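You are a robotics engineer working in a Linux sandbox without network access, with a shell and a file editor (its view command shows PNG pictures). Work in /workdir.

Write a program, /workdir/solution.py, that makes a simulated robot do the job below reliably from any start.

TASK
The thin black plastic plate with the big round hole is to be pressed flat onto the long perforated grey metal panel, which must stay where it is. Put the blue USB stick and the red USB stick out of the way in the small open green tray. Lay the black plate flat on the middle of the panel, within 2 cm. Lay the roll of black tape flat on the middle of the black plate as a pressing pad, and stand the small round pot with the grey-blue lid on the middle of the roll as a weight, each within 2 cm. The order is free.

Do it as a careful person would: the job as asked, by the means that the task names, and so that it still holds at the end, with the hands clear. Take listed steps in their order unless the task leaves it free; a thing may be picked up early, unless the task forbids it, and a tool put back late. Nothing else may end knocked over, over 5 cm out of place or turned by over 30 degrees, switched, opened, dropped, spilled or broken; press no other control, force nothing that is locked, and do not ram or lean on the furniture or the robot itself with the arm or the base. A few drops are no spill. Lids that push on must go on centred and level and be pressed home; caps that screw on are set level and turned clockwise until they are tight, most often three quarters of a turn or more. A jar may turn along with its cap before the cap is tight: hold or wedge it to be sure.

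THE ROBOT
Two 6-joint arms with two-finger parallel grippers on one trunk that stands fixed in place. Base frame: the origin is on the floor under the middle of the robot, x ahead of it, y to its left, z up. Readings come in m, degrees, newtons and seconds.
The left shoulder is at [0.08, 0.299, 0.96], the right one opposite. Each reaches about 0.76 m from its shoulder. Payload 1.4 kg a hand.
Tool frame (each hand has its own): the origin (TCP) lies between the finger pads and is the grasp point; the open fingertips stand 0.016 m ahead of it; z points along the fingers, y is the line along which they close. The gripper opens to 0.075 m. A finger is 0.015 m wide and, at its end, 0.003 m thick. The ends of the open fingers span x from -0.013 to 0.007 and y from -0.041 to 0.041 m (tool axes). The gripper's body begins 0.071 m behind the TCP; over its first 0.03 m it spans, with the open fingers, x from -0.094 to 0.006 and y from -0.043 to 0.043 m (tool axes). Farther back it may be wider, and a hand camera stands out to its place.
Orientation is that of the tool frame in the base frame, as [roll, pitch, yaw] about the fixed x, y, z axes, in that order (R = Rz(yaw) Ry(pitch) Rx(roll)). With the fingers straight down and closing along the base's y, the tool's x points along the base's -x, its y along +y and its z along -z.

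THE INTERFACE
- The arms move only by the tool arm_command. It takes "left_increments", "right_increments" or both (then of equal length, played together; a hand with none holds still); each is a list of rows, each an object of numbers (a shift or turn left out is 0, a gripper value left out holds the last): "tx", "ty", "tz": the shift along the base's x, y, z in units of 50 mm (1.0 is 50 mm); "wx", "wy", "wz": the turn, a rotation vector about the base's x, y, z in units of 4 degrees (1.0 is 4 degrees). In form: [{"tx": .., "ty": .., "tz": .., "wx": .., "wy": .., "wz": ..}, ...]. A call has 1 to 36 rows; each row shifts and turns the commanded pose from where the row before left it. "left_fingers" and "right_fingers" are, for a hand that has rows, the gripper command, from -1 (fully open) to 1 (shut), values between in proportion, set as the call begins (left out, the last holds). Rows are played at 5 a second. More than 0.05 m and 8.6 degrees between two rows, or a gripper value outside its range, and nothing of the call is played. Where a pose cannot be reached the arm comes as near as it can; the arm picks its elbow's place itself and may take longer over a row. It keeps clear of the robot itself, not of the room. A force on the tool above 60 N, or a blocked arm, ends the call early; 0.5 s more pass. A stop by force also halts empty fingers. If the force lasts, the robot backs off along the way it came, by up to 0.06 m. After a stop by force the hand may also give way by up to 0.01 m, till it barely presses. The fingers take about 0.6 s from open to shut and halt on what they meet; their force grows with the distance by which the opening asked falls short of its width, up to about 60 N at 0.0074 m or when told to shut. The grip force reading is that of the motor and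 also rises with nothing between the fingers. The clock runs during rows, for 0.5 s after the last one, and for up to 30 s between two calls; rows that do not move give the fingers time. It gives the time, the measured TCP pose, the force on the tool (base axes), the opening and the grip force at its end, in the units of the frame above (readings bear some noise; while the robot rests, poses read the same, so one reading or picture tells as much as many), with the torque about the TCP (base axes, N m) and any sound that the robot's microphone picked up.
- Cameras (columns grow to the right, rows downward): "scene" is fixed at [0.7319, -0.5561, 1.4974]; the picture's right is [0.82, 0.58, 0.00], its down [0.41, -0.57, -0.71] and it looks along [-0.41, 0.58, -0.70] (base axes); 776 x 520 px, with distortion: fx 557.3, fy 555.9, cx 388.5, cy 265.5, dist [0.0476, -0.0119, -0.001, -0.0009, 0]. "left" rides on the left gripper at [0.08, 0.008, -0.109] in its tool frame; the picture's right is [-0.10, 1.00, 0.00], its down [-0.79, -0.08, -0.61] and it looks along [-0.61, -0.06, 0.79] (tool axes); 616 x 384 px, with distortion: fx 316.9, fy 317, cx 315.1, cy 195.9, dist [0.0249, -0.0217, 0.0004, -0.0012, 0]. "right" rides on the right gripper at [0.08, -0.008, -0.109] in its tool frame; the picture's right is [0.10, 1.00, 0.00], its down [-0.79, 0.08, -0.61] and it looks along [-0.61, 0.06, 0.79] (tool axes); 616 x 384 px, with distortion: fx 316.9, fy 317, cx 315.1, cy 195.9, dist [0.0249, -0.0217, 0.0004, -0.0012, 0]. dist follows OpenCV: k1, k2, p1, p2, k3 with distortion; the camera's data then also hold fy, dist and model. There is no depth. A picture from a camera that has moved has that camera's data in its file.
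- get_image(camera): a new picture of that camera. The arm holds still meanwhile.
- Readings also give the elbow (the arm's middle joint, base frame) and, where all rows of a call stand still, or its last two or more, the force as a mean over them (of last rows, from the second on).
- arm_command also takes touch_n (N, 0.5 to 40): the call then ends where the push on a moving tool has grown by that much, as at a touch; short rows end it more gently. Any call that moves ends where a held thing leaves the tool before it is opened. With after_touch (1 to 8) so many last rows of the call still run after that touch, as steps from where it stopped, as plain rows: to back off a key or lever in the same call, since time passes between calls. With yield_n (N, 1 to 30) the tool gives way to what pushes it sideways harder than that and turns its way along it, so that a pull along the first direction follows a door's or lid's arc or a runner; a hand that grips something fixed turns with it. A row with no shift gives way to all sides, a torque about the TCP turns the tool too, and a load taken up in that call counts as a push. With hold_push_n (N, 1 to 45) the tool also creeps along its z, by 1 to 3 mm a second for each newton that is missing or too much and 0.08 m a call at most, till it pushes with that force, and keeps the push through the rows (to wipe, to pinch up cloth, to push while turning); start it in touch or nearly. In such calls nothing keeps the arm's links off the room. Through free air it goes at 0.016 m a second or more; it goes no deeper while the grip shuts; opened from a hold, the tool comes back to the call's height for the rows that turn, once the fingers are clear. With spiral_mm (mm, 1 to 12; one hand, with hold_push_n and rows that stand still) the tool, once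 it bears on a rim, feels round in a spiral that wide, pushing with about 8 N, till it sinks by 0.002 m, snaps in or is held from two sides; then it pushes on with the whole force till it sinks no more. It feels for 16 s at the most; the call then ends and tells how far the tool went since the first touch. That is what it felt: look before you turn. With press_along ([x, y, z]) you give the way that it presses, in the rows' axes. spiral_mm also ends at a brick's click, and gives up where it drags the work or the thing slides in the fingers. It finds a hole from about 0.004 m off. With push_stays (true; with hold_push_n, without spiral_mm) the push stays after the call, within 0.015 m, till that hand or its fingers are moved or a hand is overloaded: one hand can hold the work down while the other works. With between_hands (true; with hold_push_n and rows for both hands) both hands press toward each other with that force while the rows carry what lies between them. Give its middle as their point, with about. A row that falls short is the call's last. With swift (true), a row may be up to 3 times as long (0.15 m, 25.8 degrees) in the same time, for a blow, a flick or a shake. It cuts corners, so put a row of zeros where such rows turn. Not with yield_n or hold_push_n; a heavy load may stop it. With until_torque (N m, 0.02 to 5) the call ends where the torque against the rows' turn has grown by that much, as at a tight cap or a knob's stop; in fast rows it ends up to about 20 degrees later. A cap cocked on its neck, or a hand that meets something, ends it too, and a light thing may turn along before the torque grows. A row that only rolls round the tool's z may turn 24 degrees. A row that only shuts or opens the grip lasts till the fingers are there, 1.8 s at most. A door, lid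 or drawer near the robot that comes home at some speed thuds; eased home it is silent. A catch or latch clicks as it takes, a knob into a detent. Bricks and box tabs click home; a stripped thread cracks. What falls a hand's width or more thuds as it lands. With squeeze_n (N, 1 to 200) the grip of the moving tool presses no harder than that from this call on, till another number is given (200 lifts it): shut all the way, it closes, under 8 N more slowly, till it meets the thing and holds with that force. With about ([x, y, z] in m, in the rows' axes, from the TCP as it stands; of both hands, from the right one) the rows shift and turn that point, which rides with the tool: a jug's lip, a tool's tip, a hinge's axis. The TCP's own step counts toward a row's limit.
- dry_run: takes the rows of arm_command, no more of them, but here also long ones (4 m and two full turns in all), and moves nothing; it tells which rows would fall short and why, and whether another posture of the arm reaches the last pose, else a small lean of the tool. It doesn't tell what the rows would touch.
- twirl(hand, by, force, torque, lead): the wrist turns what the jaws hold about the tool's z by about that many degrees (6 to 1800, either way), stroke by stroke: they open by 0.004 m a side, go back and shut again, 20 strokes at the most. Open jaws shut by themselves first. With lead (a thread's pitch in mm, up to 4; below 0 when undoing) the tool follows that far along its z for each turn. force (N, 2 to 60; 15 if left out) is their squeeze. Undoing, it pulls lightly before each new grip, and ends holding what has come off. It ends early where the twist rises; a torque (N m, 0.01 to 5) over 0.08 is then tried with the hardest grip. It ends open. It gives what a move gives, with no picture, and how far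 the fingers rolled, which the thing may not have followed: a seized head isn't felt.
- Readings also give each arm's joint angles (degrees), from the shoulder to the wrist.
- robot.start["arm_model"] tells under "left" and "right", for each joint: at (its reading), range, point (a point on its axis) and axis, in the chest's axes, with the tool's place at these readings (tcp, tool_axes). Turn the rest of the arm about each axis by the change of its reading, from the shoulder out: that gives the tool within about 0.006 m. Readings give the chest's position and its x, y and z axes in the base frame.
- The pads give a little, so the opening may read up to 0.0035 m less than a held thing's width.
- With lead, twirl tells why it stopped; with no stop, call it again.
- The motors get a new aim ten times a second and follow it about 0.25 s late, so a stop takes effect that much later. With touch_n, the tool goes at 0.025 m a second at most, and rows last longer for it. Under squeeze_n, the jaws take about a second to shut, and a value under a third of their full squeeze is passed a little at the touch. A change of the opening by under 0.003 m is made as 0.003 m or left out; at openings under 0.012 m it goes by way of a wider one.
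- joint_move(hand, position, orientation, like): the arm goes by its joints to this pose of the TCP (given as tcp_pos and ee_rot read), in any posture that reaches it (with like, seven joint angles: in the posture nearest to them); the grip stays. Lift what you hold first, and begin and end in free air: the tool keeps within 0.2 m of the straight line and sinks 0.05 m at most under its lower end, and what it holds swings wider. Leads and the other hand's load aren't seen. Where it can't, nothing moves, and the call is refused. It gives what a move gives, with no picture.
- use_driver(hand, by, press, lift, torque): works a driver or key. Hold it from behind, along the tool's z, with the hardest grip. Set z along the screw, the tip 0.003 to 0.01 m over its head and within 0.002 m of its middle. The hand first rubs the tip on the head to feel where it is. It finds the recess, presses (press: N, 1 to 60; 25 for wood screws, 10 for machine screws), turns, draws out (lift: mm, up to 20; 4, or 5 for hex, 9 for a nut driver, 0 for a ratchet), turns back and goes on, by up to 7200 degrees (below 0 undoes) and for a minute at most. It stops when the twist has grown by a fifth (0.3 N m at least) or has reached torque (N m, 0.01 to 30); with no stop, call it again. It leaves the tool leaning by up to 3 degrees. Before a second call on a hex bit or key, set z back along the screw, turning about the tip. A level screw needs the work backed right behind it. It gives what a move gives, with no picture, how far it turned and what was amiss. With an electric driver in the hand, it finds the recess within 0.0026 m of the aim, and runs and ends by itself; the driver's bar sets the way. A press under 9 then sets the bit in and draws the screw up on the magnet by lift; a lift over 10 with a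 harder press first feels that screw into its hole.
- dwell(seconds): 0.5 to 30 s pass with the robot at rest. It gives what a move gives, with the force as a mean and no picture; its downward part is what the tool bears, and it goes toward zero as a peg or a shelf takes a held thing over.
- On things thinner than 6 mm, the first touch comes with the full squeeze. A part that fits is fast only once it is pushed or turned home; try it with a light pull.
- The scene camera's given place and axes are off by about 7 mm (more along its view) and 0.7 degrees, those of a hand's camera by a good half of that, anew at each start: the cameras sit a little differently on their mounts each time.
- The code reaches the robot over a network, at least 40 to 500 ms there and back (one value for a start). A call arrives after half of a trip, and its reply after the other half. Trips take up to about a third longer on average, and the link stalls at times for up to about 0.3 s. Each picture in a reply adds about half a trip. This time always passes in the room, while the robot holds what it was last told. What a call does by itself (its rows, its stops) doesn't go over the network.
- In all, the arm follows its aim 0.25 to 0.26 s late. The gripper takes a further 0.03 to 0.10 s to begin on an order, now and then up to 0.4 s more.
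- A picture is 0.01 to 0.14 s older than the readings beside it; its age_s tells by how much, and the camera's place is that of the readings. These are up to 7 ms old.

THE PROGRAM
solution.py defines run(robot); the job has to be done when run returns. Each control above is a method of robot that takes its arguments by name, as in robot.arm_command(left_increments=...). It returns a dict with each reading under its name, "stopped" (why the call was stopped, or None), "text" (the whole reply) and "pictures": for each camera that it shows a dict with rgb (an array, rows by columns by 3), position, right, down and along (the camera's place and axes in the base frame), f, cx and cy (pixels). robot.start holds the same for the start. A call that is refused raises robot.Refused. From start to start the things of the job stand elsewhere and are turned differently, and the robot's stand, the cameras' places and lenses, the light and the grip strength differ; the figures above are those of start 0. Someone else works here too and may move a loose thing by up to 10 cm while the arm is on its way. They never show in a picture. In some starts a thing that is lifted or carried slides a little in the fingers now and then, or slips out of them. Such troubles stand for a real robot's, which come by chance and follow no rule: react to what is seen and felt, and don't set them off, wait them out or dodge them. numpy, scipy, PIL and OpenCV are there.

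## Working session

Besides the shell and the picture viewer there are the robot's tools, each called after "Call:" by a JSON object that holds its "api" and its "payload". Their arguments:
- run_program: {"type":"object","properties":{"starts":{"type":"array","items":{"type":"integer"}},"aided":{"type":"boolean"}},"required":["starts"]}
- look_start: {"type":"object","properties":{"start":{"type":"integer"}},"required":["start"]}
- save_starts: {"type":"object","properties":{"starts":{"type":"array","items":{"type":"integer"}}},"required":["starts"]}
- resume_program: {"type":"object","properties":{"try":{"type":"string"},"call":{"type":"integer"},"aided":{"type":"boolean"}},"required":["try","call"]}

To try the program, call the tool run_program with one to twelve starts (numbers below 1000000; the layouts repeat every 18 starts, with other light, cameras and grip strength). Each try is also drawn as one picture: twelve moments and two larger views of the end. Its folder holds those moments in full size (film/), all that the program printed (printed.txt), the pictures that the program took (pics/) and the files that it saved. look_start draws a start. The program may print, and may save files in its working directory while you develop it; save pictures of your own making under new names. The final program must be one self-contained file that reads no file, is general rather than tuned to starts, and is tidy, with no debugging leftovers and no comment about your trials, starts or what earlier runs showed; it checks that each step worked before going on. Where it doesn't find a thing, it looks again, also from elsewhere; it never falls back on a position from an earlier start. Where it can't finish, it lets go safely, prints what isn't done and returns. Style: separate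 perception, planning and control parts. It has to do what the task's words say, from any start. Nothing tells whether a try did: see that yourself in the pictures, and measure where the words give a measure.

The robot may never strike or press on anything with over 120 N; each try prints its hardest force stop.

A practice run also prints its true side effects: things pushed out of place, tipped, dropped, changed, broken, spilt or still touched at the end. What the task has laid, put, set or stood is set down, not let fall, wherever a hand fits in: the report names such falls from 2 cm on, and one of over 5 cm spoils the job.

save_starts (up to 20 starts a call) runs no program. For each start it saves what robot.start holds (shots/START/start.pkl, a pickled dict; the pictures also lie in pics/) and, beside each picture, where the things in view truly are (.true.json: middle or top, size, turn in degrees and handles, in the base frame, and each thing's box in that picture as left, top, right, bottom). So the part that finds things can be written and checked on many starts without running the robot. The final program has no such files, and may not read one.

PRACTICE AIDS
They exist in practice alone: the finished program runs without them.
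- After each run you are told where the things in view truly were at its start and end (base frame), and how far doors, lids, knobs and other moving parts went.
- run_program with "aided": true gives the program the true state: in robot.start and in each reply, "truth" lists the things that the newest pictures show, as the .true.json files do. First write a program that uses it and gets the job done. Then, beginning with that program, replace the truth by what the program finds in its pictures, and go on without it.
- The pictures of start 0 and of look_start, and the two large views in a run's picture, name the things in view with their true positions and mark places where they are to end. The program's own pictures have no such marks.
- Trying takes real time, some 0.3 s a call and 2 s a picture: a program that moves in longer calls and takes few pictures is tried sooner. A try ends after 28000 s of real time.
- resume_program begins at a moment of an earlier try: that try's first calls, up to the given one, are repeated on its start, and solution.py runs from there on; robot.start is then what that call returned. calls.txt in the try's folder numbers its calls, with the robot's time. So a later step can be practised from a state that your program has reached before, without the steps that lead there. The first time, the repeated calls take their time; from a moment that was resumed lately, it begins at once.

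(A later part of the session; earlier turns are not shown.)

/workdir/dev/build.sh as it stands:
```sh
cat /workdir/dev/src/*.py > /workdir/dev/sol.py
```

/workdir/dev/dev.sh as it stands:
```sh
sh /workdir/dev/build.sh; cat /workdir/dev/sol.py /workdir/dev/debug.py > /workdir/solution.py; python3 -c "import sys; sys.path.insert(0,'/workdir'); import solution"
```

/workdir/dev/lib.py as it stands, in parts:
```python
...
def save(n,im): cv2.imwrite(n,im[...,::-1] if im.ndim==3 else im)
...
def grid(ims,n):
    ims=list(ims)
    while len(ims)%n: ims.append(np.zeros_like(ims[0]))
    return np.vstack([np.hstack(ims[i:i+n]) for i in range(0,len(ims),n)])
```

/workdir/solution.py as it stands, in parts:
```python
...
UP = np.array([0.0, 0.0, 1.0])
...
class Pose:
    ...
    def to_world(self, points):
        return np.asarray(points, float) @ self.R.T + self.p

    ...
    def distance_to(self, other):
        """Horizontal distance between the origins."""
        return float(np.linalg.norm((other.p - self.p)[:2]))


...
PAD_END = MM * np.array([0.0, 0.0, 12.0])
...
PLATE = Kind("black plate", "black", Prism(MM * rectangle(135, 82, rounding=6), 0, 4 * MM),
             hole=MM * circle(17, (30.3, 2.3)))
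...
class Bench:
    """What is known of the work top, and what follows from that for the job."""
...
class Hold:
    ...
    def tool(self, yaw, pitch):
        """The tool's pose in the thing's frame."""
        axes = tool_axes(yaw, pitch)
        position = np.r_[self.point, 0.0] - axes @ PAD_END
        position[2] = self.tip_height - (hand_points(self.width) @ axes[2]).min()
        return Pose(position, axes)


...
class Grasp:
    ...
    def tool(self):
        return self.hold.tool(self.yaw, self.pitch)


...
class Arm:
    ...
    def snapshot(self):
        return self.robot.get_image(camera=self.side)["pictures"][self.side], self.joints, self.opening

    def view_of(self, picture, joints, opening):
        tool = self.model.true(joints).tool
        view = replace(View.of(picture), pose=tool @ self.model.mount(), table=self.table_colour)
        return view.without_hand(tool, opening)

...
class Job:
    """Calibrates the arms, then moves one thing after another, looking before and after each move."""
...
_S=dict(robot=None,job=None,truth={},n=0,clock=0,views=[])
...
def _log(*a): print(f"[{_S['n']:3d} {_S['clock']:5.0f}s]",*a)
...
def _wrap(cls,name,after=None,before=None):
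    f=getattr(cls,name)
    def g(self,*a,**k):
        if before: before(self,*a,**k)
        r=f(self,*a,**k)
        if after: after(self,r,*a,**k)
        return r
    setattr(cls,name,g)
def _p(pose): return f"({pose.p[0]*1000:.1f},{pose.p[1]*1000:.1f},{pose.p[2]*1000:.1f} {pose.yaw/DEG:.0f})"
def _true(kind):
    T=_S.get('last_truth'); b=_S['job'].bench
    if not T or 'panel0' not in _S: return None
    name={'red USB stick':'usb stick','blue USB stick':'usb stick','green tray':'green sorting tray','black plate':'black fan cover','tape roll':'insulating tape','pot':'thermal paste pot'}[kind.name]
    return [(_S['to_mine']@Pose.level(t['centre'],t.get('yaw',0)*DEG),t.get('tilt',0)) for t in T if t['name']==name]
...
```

```bash
cd /workdir && cat runs/008_start0/printed.txt | cut -c1-200
```

```text
[  0     0s] panel (453.9,83.1,728.0 90)
[  0     0s] true panel (450.0,83.0,723.0 90)
[ 13    38s] calibrated left 6 misfit [1.  1.3 0.6 0.5 1.6 1.1] tips [-0.2 -0.1  0.1  0.1] off [ 0.3 -0.2 -0.9 -1.3  0.6  0.7] [-1.6  1.1  7.3  2.9 -1.6 -8.6] [146.5 127.5 113. ]
[ 26    76s] calibrated right 6 misfit [1.  2.1 1.4 0.8 1.6 0.7] tips [-0.2 -0.3  0.   0.2] off [-0.3 -0.6 -0.   2.2 -0.5 -5.3] [15.   1.7  2.6  2.1  0.  -0.5] [157.5 141.  124.5]
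[ 27    76s]     search green tray (594.4,447.0,726.0 47) col 0.93 edge 0.92 vis 1.00 err [1.5 2. ] yaw 0 tilt 0
[ 27    76s]     search green tray (832.5,763.0,726.0 89) col 0.50 edge 0.77 vis 0.54 err [239.6 317.9] yaw 42 tilt 0
[ 27    76s]     search black plate (727.2,822.9,726.0 179) col 0.44 edge 0.42 vis 1.00 err [361.3 421.8] yaw 89 tilt 0
[ 27    76s]     search black plate (709.5,251.3,726.0 177) col 0.38 edge 0.45 vis 1.00 err [ 343.6 -149.7] yaw 87 tilt 0
[ 27    76s]     search black plate (705.1,67.2,726.0 -1) col 0.58 edge 0.60 vis 0.36 err [ 339.2 -333.9] yaw 91 tilt 0
[ 27    76s]     search black plate (713.5,239.2,726.0 -3) col 0.38 edge 0.44 vis 1.00 err [ 347.6 -161.8] yaw 93 tilt 0
[ 27    76s]     search black plate (367.5,406.4,726.0 90) col 0.90 edge 1.20 vis 1.00 err [1.6 5.3] yaw 0 tilt 0
[ 27    76s]     search tape roll (362.0,-243.8,726.0 0) col 0.91 edge 0.98 vis 1.00 err [-0.9 -0.8] yaw 0 tilt 0
[ 27    76s]     search pot (460.6,-287.0,726.0 0) col 0.92 edge 1.04 vis 1.00 err [-1.3 -1.1] yaw 0 tilt 0
[ 27    76s]     search red USB stick (585.0,-281.7,726.0 -92) col 0.41 edge 0.51 vis 0.59 err [  64.1 -475.7] yaw 178 tilt 12
[ 27    76s]     search red USB stick (591.8,-156.1,726.0 -93) col 0.43 edge 0.49 vis 1.00 err [  70.9 -350.1] yaw 177 tilt 12
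[ 27    76s]     search red USB stick (328.5,-165.7,726.0 -92) col 0.42 edge 0.71 vis 1.00 err [-192.4 -359.7] yaw 178 tilt 12
[ 27    76s]     search red USB stick (673.1,17.4,726.0 163) col 0.57 edge 0.57 vis 1.00 err [ 152.2 -176.6] yaw 73 tilt 12
[ 27    76s]     search red USB stick (431.7,236.1,728.0 90) col 0.85 edge 1.05 vis 1.00 err [1.8 2.1] yaw 0 tilt 0
[ 27    76s]     search red USB stick (329.3,86.7,726.0 -87) col 0.54 edge 0.82 vis 0.66 err [-100.7 -147.4] yaw 177 tilt 0
[ 27    76s]     search red USB stick (329.0,510.0,726.0 89) col 0.36 edge 0.74 vis 1.00 err [-100.9  276. ] yaw 1 tilt 0
[ 27    76s]     search red USB stick (329.0,294.0,726.0 -89) col 0.33 edge 0.80 vis 1.00 err [-100.9   60. ] yaw 179 tilt 0
[ 27    76s]     search blue USB stick (521.5,193.9,728.0 90) col 0.84 edge 0.97 vis 1.00 err [ 0.6 -0.2] yaw 0 tilt 12
[ 27    76s]     search blue USB stick (586.3,-280.5,726.0 -94) col 0.44 edge 0.54 vis 0.60 err [  65.4 -474.6] yaw 176 tilt 12
[ 27    76s] GRASP red USB stick left yaw 270 pitch 15 (431.7,236.1,728.0 90)
[ 31    97s]     confirm red USB stick (430.5,231.1,728.0 89) col 0.82 edge 0.94 vis 1.00 err [ 0.6 -3. ] yaw 1 tilt 0
[ 39   108s]     confirm red USB stick (430.4,231.0,728.0 90) col 0.81 edge 0.93 vis 1.00 err [ 0.5 -3.1] yaw 0 tilt 0
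[ 46   118s]   touch True miss [-0.6  0.1  0.5] over 5.4 [-3.5, 1.0, 6.1]
[ 48   123s]   grip 17.5 16.8 tip z 4.4
[ 48   123s]   release (582.1,433.9,728.0 177) pitch 25 gap 6
[ 52   131s]     confirm green tray (593.5,447.6,726.0 47) col 0.95 edge 1.04 vis 0.80 err [0.6 2.6] yaw 0 tilt 0
[ 52   131s]   release (581.2,434.5,728.0 177) pitch 25 gap 6
[ 69   155s]   touch True miss [1.6 0.1 5. ] over 7.2 [2.0, 0.1, 3.6]
[ 69   155s]   let go, opening 17.5
[ 72   159s]     confirm green tray (595.0,447.3,726.0 47) col 0.86 edge 1.06 vis 0.87 err [2.  2.2] yaw 0 tilt 0
[ 72   159s]     confirm red USB stick (584.7,435.4,728.0 177) col 0.82 edge 0.94 vis 1.00 err [4.7 1.4] yaw 0 tilt 0
The red USB stick is in its place.
[ 72   159s] GRASP blue USB stick left yaw 270 pitch 35 (521.5,193.9,728.0 90)
[ 75   166s]     confirm blue USB stick (521.5,192.8,728.0 90) col 0.88 edge 0.91 vis 0.48 err [-0.4 -1.3] yaw 0 tilt 11
[ 83   178s]     confirm blue USB stick (522.2,193.5,728.0 90) col 0.79 edge 0.81 vis 1.00 err [ 0.3 -0.5] yaw 0 tilt 11
[ 89   186s]   touch True miss [-0. -1. -0.] over 5.8 [2.6, 0.4, 3.3]
[ 91   191s]   grip 17.2 16.5 tip z 4.0
[ 91   191s]   release (609.3,462.7,728.0 167) pitch 35 gap 4
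[ 95   199s]     confirm green tray (593.1,447.3,726.0 47) col 0.89 edge 1.06 vis 0.72 err [0.2 2.3] yaw 0 tilt 0
[ 95   199s]   release (607.4,462.7,728.0 167) pitch 35 gap 4
[112   223s]   touch True miss [1.5 0.4 1.5] over 7.2 [-2.9, -0.3, 2.2]
[112   223s]   let go, opening 17.2
[115   227s]     confirm green tray (594.4,446.1,726.0 46) col 0.77 edge 1.10 vis 0.69 err [1.5 1.1] yaw 1 tilt 0
[115   227s]     confirm blue USB stick (613.0,462.2,728.0 166) col 0.85 edge 0.92 vis 0.81 err [4.  0.1] yaw 1 tilt 0
The blue USB stick is in its place.
[115   227s] GRASP black plate left yaw 0 pitch 15 (367.5,406.4,726.0 90)
[118   233s]     confirm black plate (367.7,404.9,726.0 90) col 0.86 edge 1.24 vis 0.91 err [1.8 3.8] yaw 0 tilt 0
[126   244s]     confirm black plate (369.6,402.7,726.0 89) col 0.78 edge 1.24 vis 0.89 err [3.6 1.7] yaw 1 tilt 0
[134   255s]   touch True miss [ 0.8 -0.2  3.4] over 4.6 [-2.0, 0.7, 2.8]
[135   259s]   grip 19.1 14.5 tip z 3.0
[135   259s]   release (456.9,78.6,728.0 90) pitch 15 gap 230
[139   266s]     panel score 0.23 (458.0,82.7,728.0 89)
[139   266s]   release (456.9,78.6,728.0 90) pitch 15 gap 230
[151   284s]   touch True miss [ 1.5 -1.1  1.9] over 4.8 [-2.5, 1.9, 3.6]
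[151   284s]   let go, opening 19.1
[154   287s]     panel score 0.44 (457.5,82.9,728.0 89)
[154   287s]     confirm black plate (452.6,77.5,728.0 90) col 0.94 edge 1.22 vis 0.97 err [ 0.7 -0.6] yaw 0 tilt 0
The black plate is in its place.
[154   287s] GRASP tape roll right yaw 10 pitch 35 (362.0,-243.8,726.0 0)
[157   294s]     confirm tape roll (360.3,-245.8,726.0 0) col 0.88 edge 1.10 vis 0.76 err [-2.6 -2.9] yaw 0 tilt 0
[164   304s]     confirm tape roll (362.1,-246.2,726.0 0) col 0.93 edge 1.01 vis 1.00 err [-0.8 -3.3] yaw 0 tilt 0
[172   315s]   touch True miss [ 0.  -0.2 -3.5] over 6.4 [-7.6, 2.0, 19.5]
[174   320s]   grip 60.8 15.8 tip z 2.2
[174   320s]   release (452.6,77.5,732.0 10) pitch 35 gap 0
[177   326s]     confirm black plate (452.9,82.2,728.0 90) col 0.70 edge 1.09 vis 0.70 err [0.9 4.2] yaw 0 tilt 0
[177   326s]   release (452.9,82.2,732.0 10) pitch 35 gap 0
[188   342s]   touch True miss [1.4 3.5 1.8] over 5.7 [-3.3, -2.5, 3.4]
[188   342s]   let go, opening 60.8
[191   346s]     confirm tape roll (463.6,88.2,732.0 0) col 0.97 edge 1.00 vis 1.00 err [3.7 0.1] yaw 0 tilt 0
The tape roll is not yet in its place.
[191   346s] GRASP tape roll left yaw 0 pitch 20 (463.6,88.2,732.0 0)
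[195   356s]     confirm tape roll (460.4,86.3,732.0 0) col 0.98 edge 1.05 vis 0.92 err [ 0.5 -1.7] yaw 0 tilt 0
[202   366s]     confirm tape roll (460.7,86.5,732.0 0) col 0.93 edge 0.98 vis 1.00 err [ 0.8 -1.6] yaw 0 tilt 0
[209   376s]   touch True miss [ 1.8 -2.1 -1.3] over 5.4 [-3.1, 2.5, 2.4]
[211   380s]   grip 59.7 17.7 tip z 8.6
[211   380s]   release (452.9,82.2,732.0 -50) pitch 20 gap 0
[215   384s]     confirm black plate (457.2,78.5,728.0 90) col 0.87 edge 1.17 vis 0.64 err [ 1.2 -0.6] yaw 0 tilt 0
[215   384s]   release (457.2,78.5,732.0 -50) pitch 20 gap 0
[225   400s]   touch True miss [ 1.5 -1.3 -0.5] over 6.1 [0.6, 0.2, 2.6]
[225   400s]   let go, opening 59.7
[228   404s]     confirm tape roll (458.4,71.9,732.0 0) col 0.99 edge 1.02 vis 1.00 err [ 0.5 -2.2] yaw 0 tilt 0
The tape roll is in its place.
[228   404s] GRASP pot right yaw 350 pitch 35 (460.6,-287.0,726.0 0)
[232   412s]     confirm pot (457.5,-288.6,726.0 0) col 0.89 edge 1.11 vis 0.58 err [-4.4 -2.7] yaw 0 tilt 0
[238   420s]     confirm pot (457.5,-289.1,726.0 0) col 0.89 edge 0.97 vis 1.00 err [-4.4 -3.2] yaw 0 tilt 0
[249   436s]   touch True miss [-0.9 -0.4 -4.3] over 6.0 [-3.5, 1.4, 9.1]
[251   441s]   grip 46.4 15.8 tip z 1.1
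[251   441s]   release (458.4,71.9,751.0 30) pitch 35 gap 0
[255   449s]     confirm tape roll (458.7,75.5,732.0 0) col 0.98 edge 1.03 vis 1.00 err [0.8 1.5] yaw 0 tilt 0
[255   449s]   release (458.7,75.5,751.0 30) pitch 35 gap 0
[266   466s]   touch True miss [ 1.3  2.4 -0.7] over 5.5 [0.2, -0.7, 1.9]
[266   466s]   let go, opening 46.4
[269   470s]     confirm pot (468.0,87.1,751.0 0) col 0.92 edge 1.03 vis 1.00 err [2.1 1. ] yaw 0 tilt 0
The pot is not yet in its place.
[269   470s] GRASP pot left yaw 50 pitch 30 (468.0,87.1,751.0 0)
[273   480s]     confirm pot (466.7,85.6,751.0 0) col 0.87 edge 1.07 vis 0.75 err [ 0.8 -0.4] yaw 0 tilt 0
[279   488s]     confirm pot (467.7,87.7,751.0 0) col 0.89 edge 1.03 vis 1.00 err [1.8 1.7] yaw 0 tilt 0
[291   504s]   touch False miss [ -1.9   1.  -11.8] over 0.0 [-2.6, 2.1, 1.0]
Trying again: the fingers did not come down beside the pot.
[293   508s] GRASP pot left yaw 240 pitch 15 (467.7,87.7,751.0 0)
[296   518s]     confirm pot (464.8,85.3,751.0 0) col 0.90 edge 1.04 vis 1.00 err [-1.1 -0.8] yaw 0 tilt 0
[304   528s]     confirm pot (464.5,84.9,751.0 0) col 0.91 edge 1.00 vis 1.00 err [-1.5 -1.2] yaw 0 tilt 0
[312   540s]   touch True miss [ 1.3 -0.6 -3.1] over 6.7 [2.9, -1.1, 4.3]
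[314   545s]   grip 46.0 16.2 tip z 27.0
[314   545s]   release (458.7,75.5,751.0 80) pitch 15 gap 0
[318   549s]     confirm tape roll (469.4,91.9,732.0 0) col -0.01 edge 0.35 vis 0.46 err [15.5  8.8] yaw 0 tilt 0
[319   549s]     confirm tape roll (452.1,82.7,732.0 0) col 0.15 edge 0.38 vis 0.28 err [-1.9 -0.3] yaw 0 tilt 0
The tape roll does not show from here.
[319   549s]   release (458.7,75.5,751.0 80) pitch 15 gap 0
[329   566s]   touch True miss [ 1.2 -0.6 -2. ] over 6.1 [-2.2, 1.7, 2.0]
[329   566s]   let go, opening 46.0
[332   571s]     confirm pot (452.9,66.2,751.0 0) col 0.76 edge 0.88 vis 1.00 err [-0.  -1.9] yaw 0 tilt 0
The pot is not yet in its place.
[332   571s] GRASP pot left yaw 60 pitch 20 (452.9,66.2,751.0 0)
[334   577s]     confirm pot (453.8,69.1,751.0 0) col 0.86 edge 1.03 vis 1.00 err [0.8 1.1] yaw 0 tilt 0
[340   585s]     confirm pot (453.5,68.2,751.0 0) col 0.88 edge 1.05 vis 1.00 err [0.6 0.2] yaw 0 tilt 0
[349   598s]   touch True miss [ 0.4 -0.6 -2.3] over 6.4 [1.8, -0.7, 5.0]
[351   603s]   grip 45.2 17.4 tip z 27.5
[351   603s]   release (458.7,75.5,751.0 -110) pitch 20 gap 0
[355   607s]     confirm tape roll (447.0,75.2,732.0 0) col 0.16 edge 0.45 vis 0.31 err [1.  0.1] yaw 0 tilt 0
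[356   607s]     confirm tape roll (472.2,78.2,732.0 0) col 0.09 edge 0.18 vis 0.45 err [26.3  3.2] yaw 0 tilt 0
The tape roll does not show from here.
[356   607s]   release (458.7,75.5,751.0 -110) pitch 20 gap 0
[369   630s]   touch True miss [ 1.4  0.  -2.3] over 5.8 [-2.3, 1.4, 3.9]
[369   630s]   let go, opening 44.9
[372   634s]     confirm pot (452.7,69.1,751.0 0) col 0.78 edge 0.92 vis 1.00 err [ 0.8 -1.9] yaw 0 tilt 0
The pot is in its place.
[372   634s] REVIEW
[374   637s]     panel score 0.51 (455.6,82.9,728.0 89)
[374   637s]     confirm pot (451.6,69.0,751.0 0) col 0.83 edge 0.95 vis 1.00 err [-0.3 -2.1] yaw 0 tilt 0
[374   637s]     confirm black plate (449.9,77.0,728.0 89) col 0.78 edge 1.20 vis 0.67 err [-1.  -1.1] yaw 1 tilt 0
[376   641s]     confirm green tray (595.0,447.5,726.0 47) col 0.76 edge 1.08 vis 0.95 err [2.1 2.4] yaw 0 tilt 0
[376   641s]     confirm red USB stick (585.4,436.5,728.0 176) col 0.82 edge 0.87 vis 1.00 err [5.4 2.4] yaw 1 tilt 0
[376   641s]     confirm blue USB stick (614.1,465.4,728.0 167) col 0.81 edge 0.89 vis 1.00 err [5.2 3.3] yaw 0 tilt 0
The job is done.
[377   645s] cpu 25s
```

View /workdir/runs/008_start0/film.png

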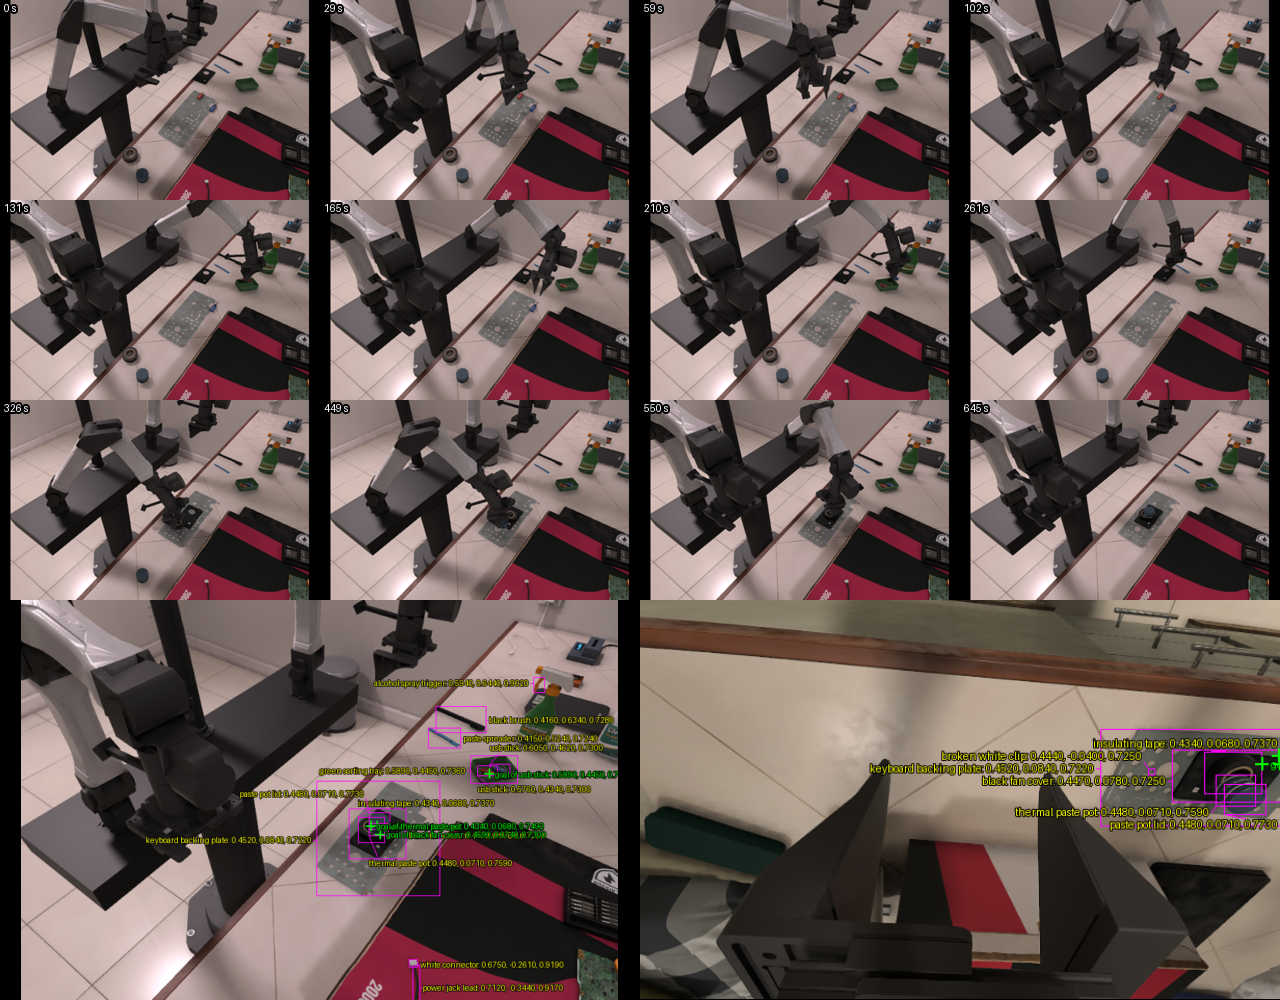

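```bash
cd /workdir && ls runs/008_start0 runs/008_start0/pics | head -120 | tr '\n' ' '; sed -n 170,192p runs/008_start0/calls.txt | cut -c1-220
```

```text
runs/008_start0: calls.txt film film.png pics printed.txt solution.py views.pkl  runs/008_start0/pics: 000_left.json 000_left.png 000_right.json 000_right.png 000_scene.json 000_scene.png 004_left.json 004_left.png 007_left.json 007_left.png 010_left.json 010_left.png 013_left.json 013_left.png 015_left.json 015_left.png 018_left.json 018_left.png 022_right.json 022_right.png 025_right.json 025_right.png 028_right.json 028_right.png 031_right.json 031_right.png 033_right.json 033_right.png 036_right.json 036_right.png 037_scene.json 037_scene.png 043_left.json 043_left.png 053_left.json 053_left.png 069_left.json 069_left.png 092_left.json 092_left.png 096_left.json 096_left.png 105_left.json 105_left.png 119_left.json 119_left.png 141_left.json 141_left.png 144_left.json 144_left.png 153_left.json 153_left.png 168_left.json 168_left.png 184_left.json 184_left.png 188_right.json 188_right.png 195_right.json 195_right.png 210_right.json 210_right.png 225_right.json 225_right.png 229_left.json 229_left.png 237_left.json 237_left.png 251_left.json 251_left.png 265_left.json 265_left.png 269_right.json 269_right.png 275_right.json 275_right.png 293_right.json 293_right.png 308_right.json 308_right.png 313_left.json 313_left.png 319_left.json 319_left.png 337_left.json 337_left.png 346_left.json 346_left.png 360_left.json 360_left.png 361_scene.json 361_scene.png 374_left.json 374_left.png 376_left.json 376_left.png 383_left.json 383_left.png 398_left.json 398_left.png 399_scene.json 399_scene.png 415_left.json 415_left.png 417_left.json 417_left.png 420_left.json 420_left.png 170 312.9 s arm_command
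171 314.1 s arm_command
172 315.4 s arm_command
173 316.7 s arm_command
174 319.9 s arm_command
175 321.4 s arm_command
176 325.8 s arm_command
177 326.1 s get_image
178 327.8 s arm_command
179 329.0 s arm_command
180 330.2 s arm_command
181 332.7 s arm_command
182 333.9 s arm_command
183 335.1 s arm_command
184 336.9 s arm_command
185 338.3 s arm_command
186 339.5 s arm_command
187 340.8 s arm_command
188 342.1 s arm_command
189 343.7 s arm_command
190 346.0 s arm_command
191 346.3 s get_image
192 350.9 s arm_command
```

```bash
cd /workdir/dev && cat > mont.py <<'E'
import sys,cv2,numpy as np,glob,lib
d=glob.glob(f'/workdir/runs/{sys.argv[1]}*')[0]; ims=[]
for n in sys.argv[3:]:
    f=glob.glob(f'{d}/pics/{int(n):03d}_*.png')[0]; im=cv2.imread(f)[...,::-1]
    im=(255*(cv2.resize(im,(616,384))/255)**0.7).astype(np.uint8); cv2.putText(im,n,(4,18),0,0.6,(255,255,0),2); ims.append(im)
lib.save('/tmp/a.png',lib.grid(ims,int(sys.argv[2])))
E
python3 mont.py 008 2 188 195 210 225 275 293 168 69
```

```text
(no output)
```

View /tmp/a.png

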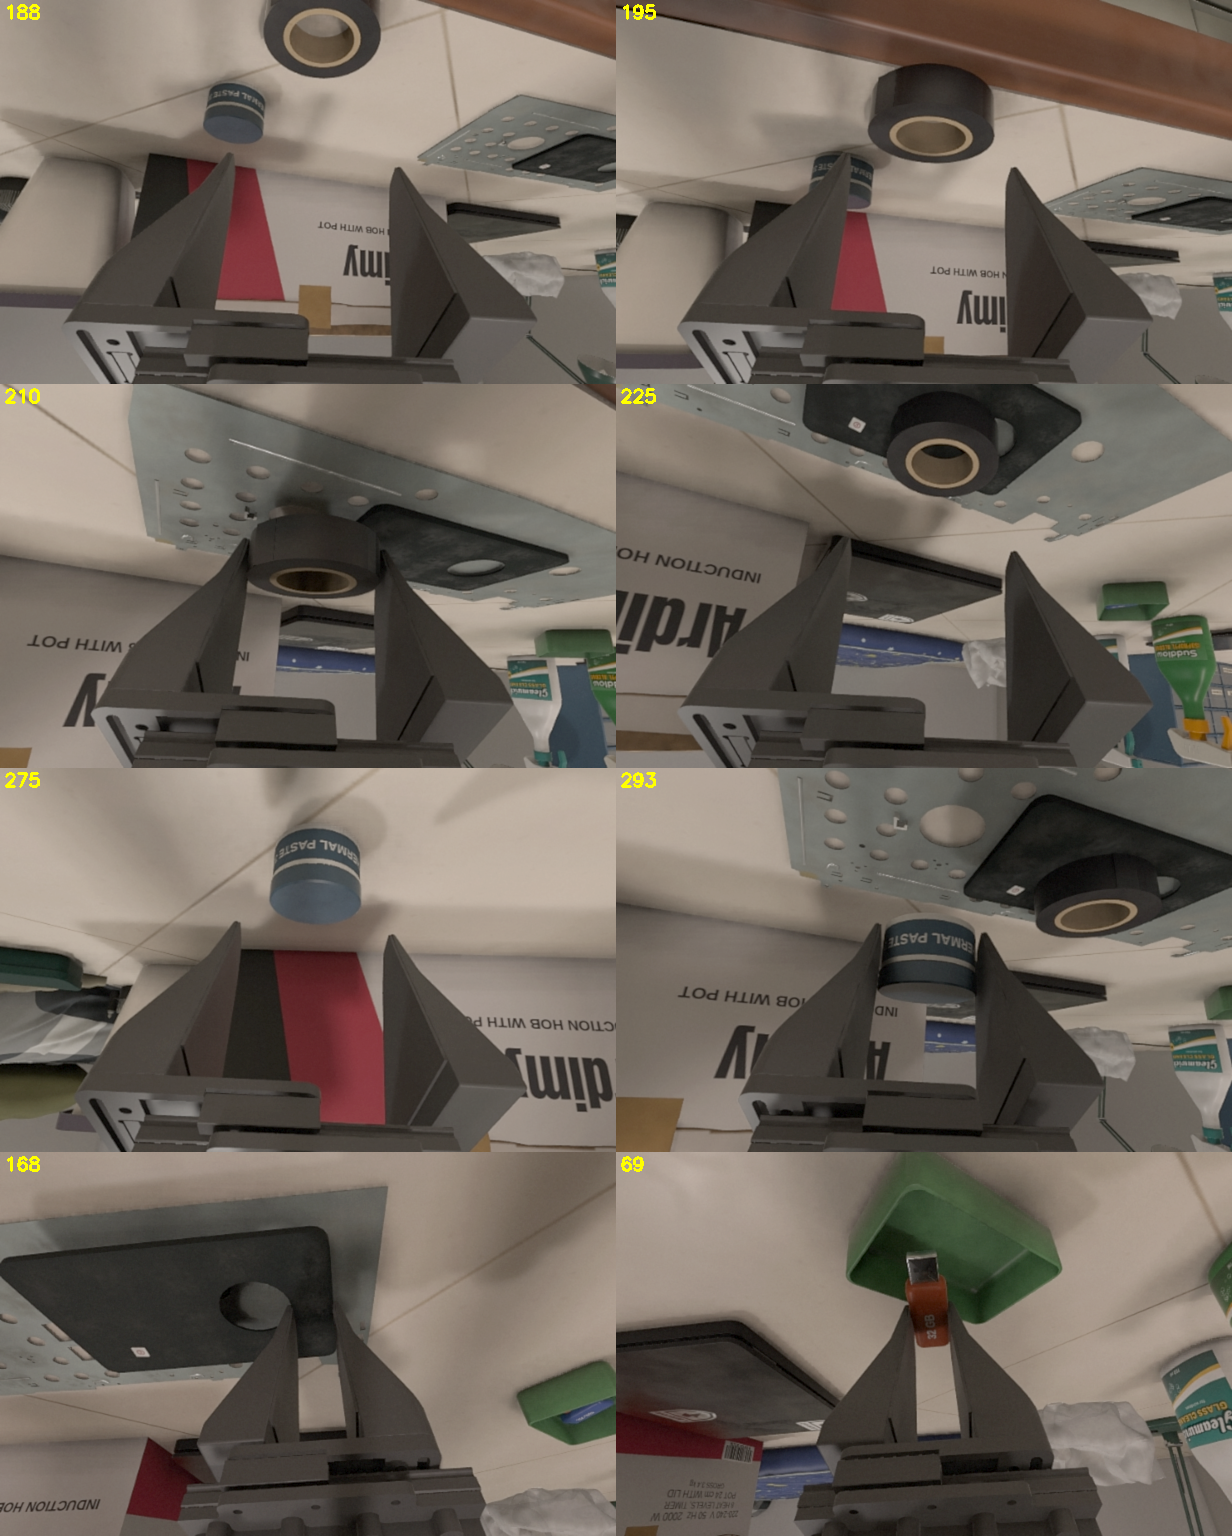

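```bash
cd /workdir/dev && cat > probe.py <<'E'

# ---- stage probe ----
def _probe(arm,label):
    kind=_S.get('kind')
    if kind is None: return
    v=arm.view_of(*arm.snapshot()); T=_true(kind)
    if not T: _log('   PROBE',label,'not seen'); return
    t,tilt=min(T,key=lambda t:t[0].distance_to(arm.tool)); tool=arm.tool
    fw=np.array([-tool.R[1,1],tool.R[0,1],0])*-1; fw/=np.linalg.norm(fw); sd=np.cross(UP,fw); A=np.array([fw,sd,UP])
    e=''
    P=_true(PLATE)
    _log('   PROBE',f'{label:12s}','thing',_p(t),'tilt',tilt,'thing-pad (fw,side,up)',A@(t.p-tool.to_world(PAD_END))*1000,'tool',tool.p*1000,'plate',P and _p(P[0][0]))
_wrap(Job,'pick_up',None,lambda s,k:_S.update(kind=k))
_wrap(Arm,'grip',lambda s,r,q:_probe(s,'gripped'),lambda s,q:_probe(s,'before grip'))
_wrap(Arm,'touch_down',lambda s,r,t,d:s.held and _probe(s,'touched'),lambda s,t,d:_probe(s,'before touch'))
_wrap(Job,'carry',lambda s,r,arm,*a,**k:_probe(arm,'carried'))
_wrap(Arm,'set_opening',lambda s,r,o:_S.get('letting') and _probe(s,'opened'))
_wrap(Job,'let_go',lambda s,r,arm:(_probe(arm,'retreated'),_S.update(letting=False)),lambda s,arm:_S.update(letting=True))
Bench.TOLERANCE=0.02
Job.review=lambda s:None
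E
sh dev.sh; cat probe.py >> ../solution.py
```

```text
(no output)
```

Call:
{"api": "run_program", "payload": {"starts": [0,6], "aided": true}}

```text
start 0: the program ran to its end; ended at 197 s after 94 calls; force stops 0; side effects: none; picture: runs/009_start0/film.png
truly, at the start (base frame, m): usb stick middle [0.517, 0.194, 0.728], turned 90.0 degrees; green sorting tray top [0.589, 0.445, 0.723], turned -133.0 degrees; usb stick middle [0.426, 0.234, 0.728], turned 90.0 degrees; black fan cover middle [0.362, 0.401, 0.723], turned 90.0 degrees; keyboard backing plate middle [0.45, 0.083, 0.722], turned 90.0 degrees; insulating tape middle [0.359, -0.243, 0.731], turned -26.0 degrees; thermal paste pot middle [0.458, -0.286, 0.734], turned 90.0 degrees; broken white clip middle [0.444, -0.041, 0.725], turned 100.0 degrees; paste spreader middle [0.415, 0.524, 0.724], turned 165.0 degrees; paste pot lid middle [0.458, -0.286, 0.748], turned 90.0 degrees; green sorting tray middle [0.589, 0.445, 0.736], turned -133.0 degrees; black brush middle [0.416, 0.634, 0.728], turned 172.0 degrees
truly, at the end (base frame, m): usb stick middle [0.584, 0.151, 0.726], turned 82.0 degrees; green sorting tray top [0.589, 0.445, 0.723], turned -133.0 degrees; usb stick middle [0.574, 0.434, 0.73], turned 177.0 degrees; black fan cover middle [0.362, 0.401, 0.723], turned 90.0 degrees; keyboard backing plate middle [0.45, 0.083, 0.722], turned 90.0 degrees; insulating tape middle [0.359, -0.243, 0.731], turned -26.0 degrees; thermal paste pot middle [0.458, -0.286, 0.734], turned 90.0 degrees; paste pot lid middle [0.458, -0.286, 0.748], turned 90.0 degrees; paste spreader middle [0.415, 0.524, 0.724], turned 165.0 degrees; white connector middle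 [0.675, -0.261, 0.919], turned 131.0 degrees; green sorting tray middle [0.589, 0.445, 0.736], turned -133.0 degrees; power jack lead middle [0.712, -0.344, 0.917]; black brush middle [0.416, 0.634, 0.728], turned 172.0 degrees; alcohol spray trigger middle [0.594, 0.644, 0.902], turned to -0.0 degrees (shut 0.0, open 20.0)
truly, parts that move: laptop lid turns from 0 (shut) to 125 (open) degrees: -0 at the start, -0 to -0 on the way, -0 at the end; top middle drawer unit drawer slides from 0 (shut) to 455 (open) mm: 0 at the start, 0 to 0 on the way, 0 at the end; alcohol spray trigger turns from 0 (shut) to 20 (open) degrees: -0 at the start, -0 to -0 on the way, -0 at the end
go, opening 17.5
[ 76   159s]    PROBE opened       thing (577.9,434.1,735.0 177) tilt 0 thing-pad (fw,side,up) [-8.6 -1.  -5.2] tool [581.5 434.8 751.1] plate (365.9,401.1,728.0 90)
[ 78   161s]    PROBE retreated    thing (577.9,434.1,735.0 177) tilt 0 thing-pad (fw,side,up) [ -4.5  -0.3 -72.6] tool [577.6 434.5 818.6] plate (365.9,401.1,728.0 90)
[ 79   161s]     confirm green tray (594.1,447.3,726.0 47) col 0.86 edge 1.05 vis 0.86 err [1.2 2.2] yaw 0 tilt 0
[ 79   161s]     confirm red USB stick (580.6,435.7,728.0 176) col 0.82 edge 0.90 vis 0.94 err [2.7 1.6] yaw 1 tilt 0
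The red USB stick is in its place.
[ 79   161s] GRASP blue USB stick left yaw 270 pitch 35 (521.5,193.9,728.0 90)
[ 82   170s]     confirm blue USB stick (522.2,194.1,728.0 90) col 0.88 edge 0.98 vis 0.50 err [0.3 0. ] yaw 0 tilt 11
[ 91   183s]     confirm blue USB stick (507.7,195.0,728.0 96) col 0.00 edge 0.37 vis 0.92 err [-80.2  43.9] yaw 14 tilt 0
[ 91   183s]     search blue USB stick (588.0,149.2,726.0 82) col 0.81 edge 0.90 vis 1.00 err [ 0.1 -1.9] yaw 0 tilt 0
Trying again: the blue USB stick is no longer under the hand.
Trying again: no hand can bring the blue USB stick to its place.
Trying again: no hand can bring the blue USB stick to its place.
Trying again: no hand can bring the blue USB stick to its place.
Trying again: no hand can bring the blue USB stick to its place.
Trying again: no hand can bring the blue USB stick to its place.
Trying again: no hand can bring the blue USB stick to its place.
Trying again: no hand can bring the blue USB stick to its place.
Trying again: no hand can bring the blue USB stick to its place.
Trying again: no hand can bring the blue USB stick to its place.
Trying again: no hand can bring the blue USB stick to its place.
Trying again: no hand can bring the blue USB stick to its place.
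Trying again: no hand can bring the blue USB stick to its place.
Trying again: no hand can bring the blue USB stick to its place.
Trying again: no hand can bring the blue USB stick to its place.
Trying again: no hand can bring the blue USB stick to its place.
Trying again: no hand can bring the blue USB stick to its place.
Trying again: no hand can bring the blue USB stick to its place.
Trying again: no hand can bring the blue USB stick to its place.
Trying again: no hand can bring the blue USB stick to its place.
Trying again: no hand can bring the blue USB stick to its place.
Not in place: blue USB stick, black plate, tape roll, pot
[ 94   197s] cpu 24s

start 6: the program ran to its end; ended at 1146 s after 646 calls; force stops 0; side effects: none; picture: runs/009_start6/film.png
truly, at the start (base frame, m): usb stick middle [0.579, 0.185, 0.727], turned 94.0 degrees; green sorting tray top [0.63, 0.411, 0.722], turned -4.0 degrees; usb stick middle [0.485, 0.219, 0.727], turned 94.0 degrees; black fan cover middle [0.41, 0.309, 0.723], turned 94.0 degrees; keyboard backing plate middle [0.518, 0.07, 0.722], turned 94.0 degrees; insulating tape middle [0.584, -0.207, 0.73], turned -59.0 degrees; thermal paste pot middle [0.549, -0.298, 0.734], turned 94.0 degrees; paste pot lid middle [0.549, -0.298, 0.747], turned 94.0 degrees; paste spreader middle [0.457, 0.508, 0.724], turned 169.0 degrees
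truly, at the end (base frame, m): usb stick middle [0.646, 0.407, 0.729], turned -153.0 degrees; green sorting tray top [0.63, 0.411, 0.722], turned -4.0 degrees; usb stick middle [0.613, 0.415, 0.729], turned -135.0 degrees; black fan cover middle [0.521, 0.076, 0.725], turned 93.0 degrees; keyboard backing plate middle [0.526, 0.076, 0.722], turned 92.0 degrees; insulating tape middle [0.521, 0.079, 0.736], turned -12.0 degrees; thermal paste pot middle [0.526, 0.081, 0.759], turned 132.0 degrees; paste spreader middle [0.457, 0.508, 0.724], turned 169.0 degrees; paste pot lid middle [0.526, 0.081, 0.772], turned 132.0 degrees; black brush middle [0.451, 0.617, 0.728], turned 176.0 degrees; green sorting tray middle [0.63, 0.411, 0.736], turned -4.0 degrees
truly, parts that move: top middle drawer unit drawer slides from 0 (shut) to 455 (open) mm: 0 at the start, 0 to 0 on the way, 0 at the end; laptop lid turns from 0 (shut) to 125 (open) degrees: -0 at the start, -0 to -0 on the way, -0 at the end; alcohol spray trigger turns from 0 (shut) to 20 (open) degrees: -0 at the start, -0 to -0 on the way, -0 at the end; bench scale tare button slides from 0 (shut) to 2 (open) mm: -0 at the start, -0 to -0 on the way, -0 at the end; spray bottle trigger turns from 0 (shut) to 20 (open) degrees: -0 at the start, -0 to -0 on the way, -0 at the end; middle middle drawer unit drawer slides from 0 (shut) to 455 (open) mm: 0 at the start, 0 to 0 on the way, 0 at the end
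,716.0 0) col 0.94 edge 0.92 vis 0.91 err [-1.1  1.9] yaw 0 tilt 0
The tape roll is in its place.
[597  1082s] GRASP pot right yaw 0 pitch 35 (547.2,-301.1,710.0 0)
[600  1088s]     confirm pot (547.4,-301.9,710.0 0) col 0.90 edge 1.11 vis 0.68 err [ 1.5 -3.9] yaw 0 tilt 0
[608  1097s]     confirm pot (548.4,-303.1,710.0 0) col 0.90 edge 0.97 vis 1.00 err [ 2.5 -5.1] yaw 0 tilt 0
[613  1103s]    PROBE before touch thing (545.9,-298.0,723.0 94) tilt 0 thing-pad (fw,side,up) [-0.4  5.4 -2. ] tool [ 539.6 -303.4  735. ] plate (520.9,71.0,714.0 93)
[617  1108s]   touch True miss [-0.6 -0.2 -1.7] over 5.2 [-4.2, 1.4, 5.1]
[619  1109s]    PROBE before grip  thing (545.9,-298.0,723.0 94) tilt 0 thing-pad (fw,side,up) [-1.5  5.8  4.1] tool [ 540.6 -303.8  728.8] plate (520.9,71.0,714.0 93)
[620  1113s]   grip 45.1 15.9 tip z 2.9
[621  1113s]    PROBE gripped      thing (545.9,-300.0,723.0 93) tilt 0 thing-pad (fw,side,up) [-1.5  3.6  4.1] tool [ 540.6 -303.6  728.8] plate (520.9,71.0,714.0 93)
[621  1113s]   release (520.8,75.9,735.0 40) pitch 35 gap 0
[625  1121s]    PROBE carried      thing (532.9,-16.0,770.0 123) tilt 1 thing-pad (fw,side,up) [ 1.8 -1.5  4.6] tool [524.5 -19.1 775.2] plate (520.9,71.0,714.0 93)
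[626  1121s]     confirm tape roll (520.5,75.8,716.0 0) col 0.96 edge 1.01 vis 1.00 err [-1.4  1.8] yaw 0 tilt 0
[626  1121s]   release (520.5,75.8,735.0 40) pitch 35 gap 0
[630  1126s]    PROBE carried      thing (527.9,77.0,795.0 132) tilt 2 thing-pad (fw,side,up) [ 1.8 -2.9  4.6] tool [519.2  73.4 800. ] plate (520.9,71.0,714.0 93)
[635  1131s]    PROBE before touch thing (522.9,75.0,754.0 133) tilt 1 thing-pad (fw,side,up) [ 1.6 -2.7  3.5] tool [514.7  71.6 760.3] plate (520.9,71.0,714.0 93)
[639  1136s]   touch True miss [ 1.8  1.2 -1. ] over 5.7 [-3.3, -2.0, 2.7]
[640  1136s]    PROBE touched      thing (524.9,77.0,748.0 132) tilt 1 thing-pad (fw,side,up) [ 1.9 -1.7  3.9] tool [517.1  72.6 753.9] plate (520.9,71.0,714.0 93)
[640  1136s]   let go, opening 45.1
[642  1138s]    PROBE opened       thing (522.9,81.0,748.0 132) tilt 0 thing-pad (fw,side,up) [2.8 2.9 4.3] tool [517.4  72.5 753.5] plate (517.9,76.0,714.0 93)
[644  1141s]    PROBE retreated    thing (522.9,81.0,748.0 132) tilt 0 thing-pad (fw,side,up) [  8.2   3.9 -67.1] tool [514.   68.4 825.1] plate (517.9,76.0,714.0 93)
[645  1141s]     confirm pot (522.4,82.0,735.0 0) col 0.93 edge 1.05 vis 1.00 err [-0.5  1. ] yaw 0 tilt 0
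The pot is in its place.
The job is done.
[646  1146s] cpu 97s
```

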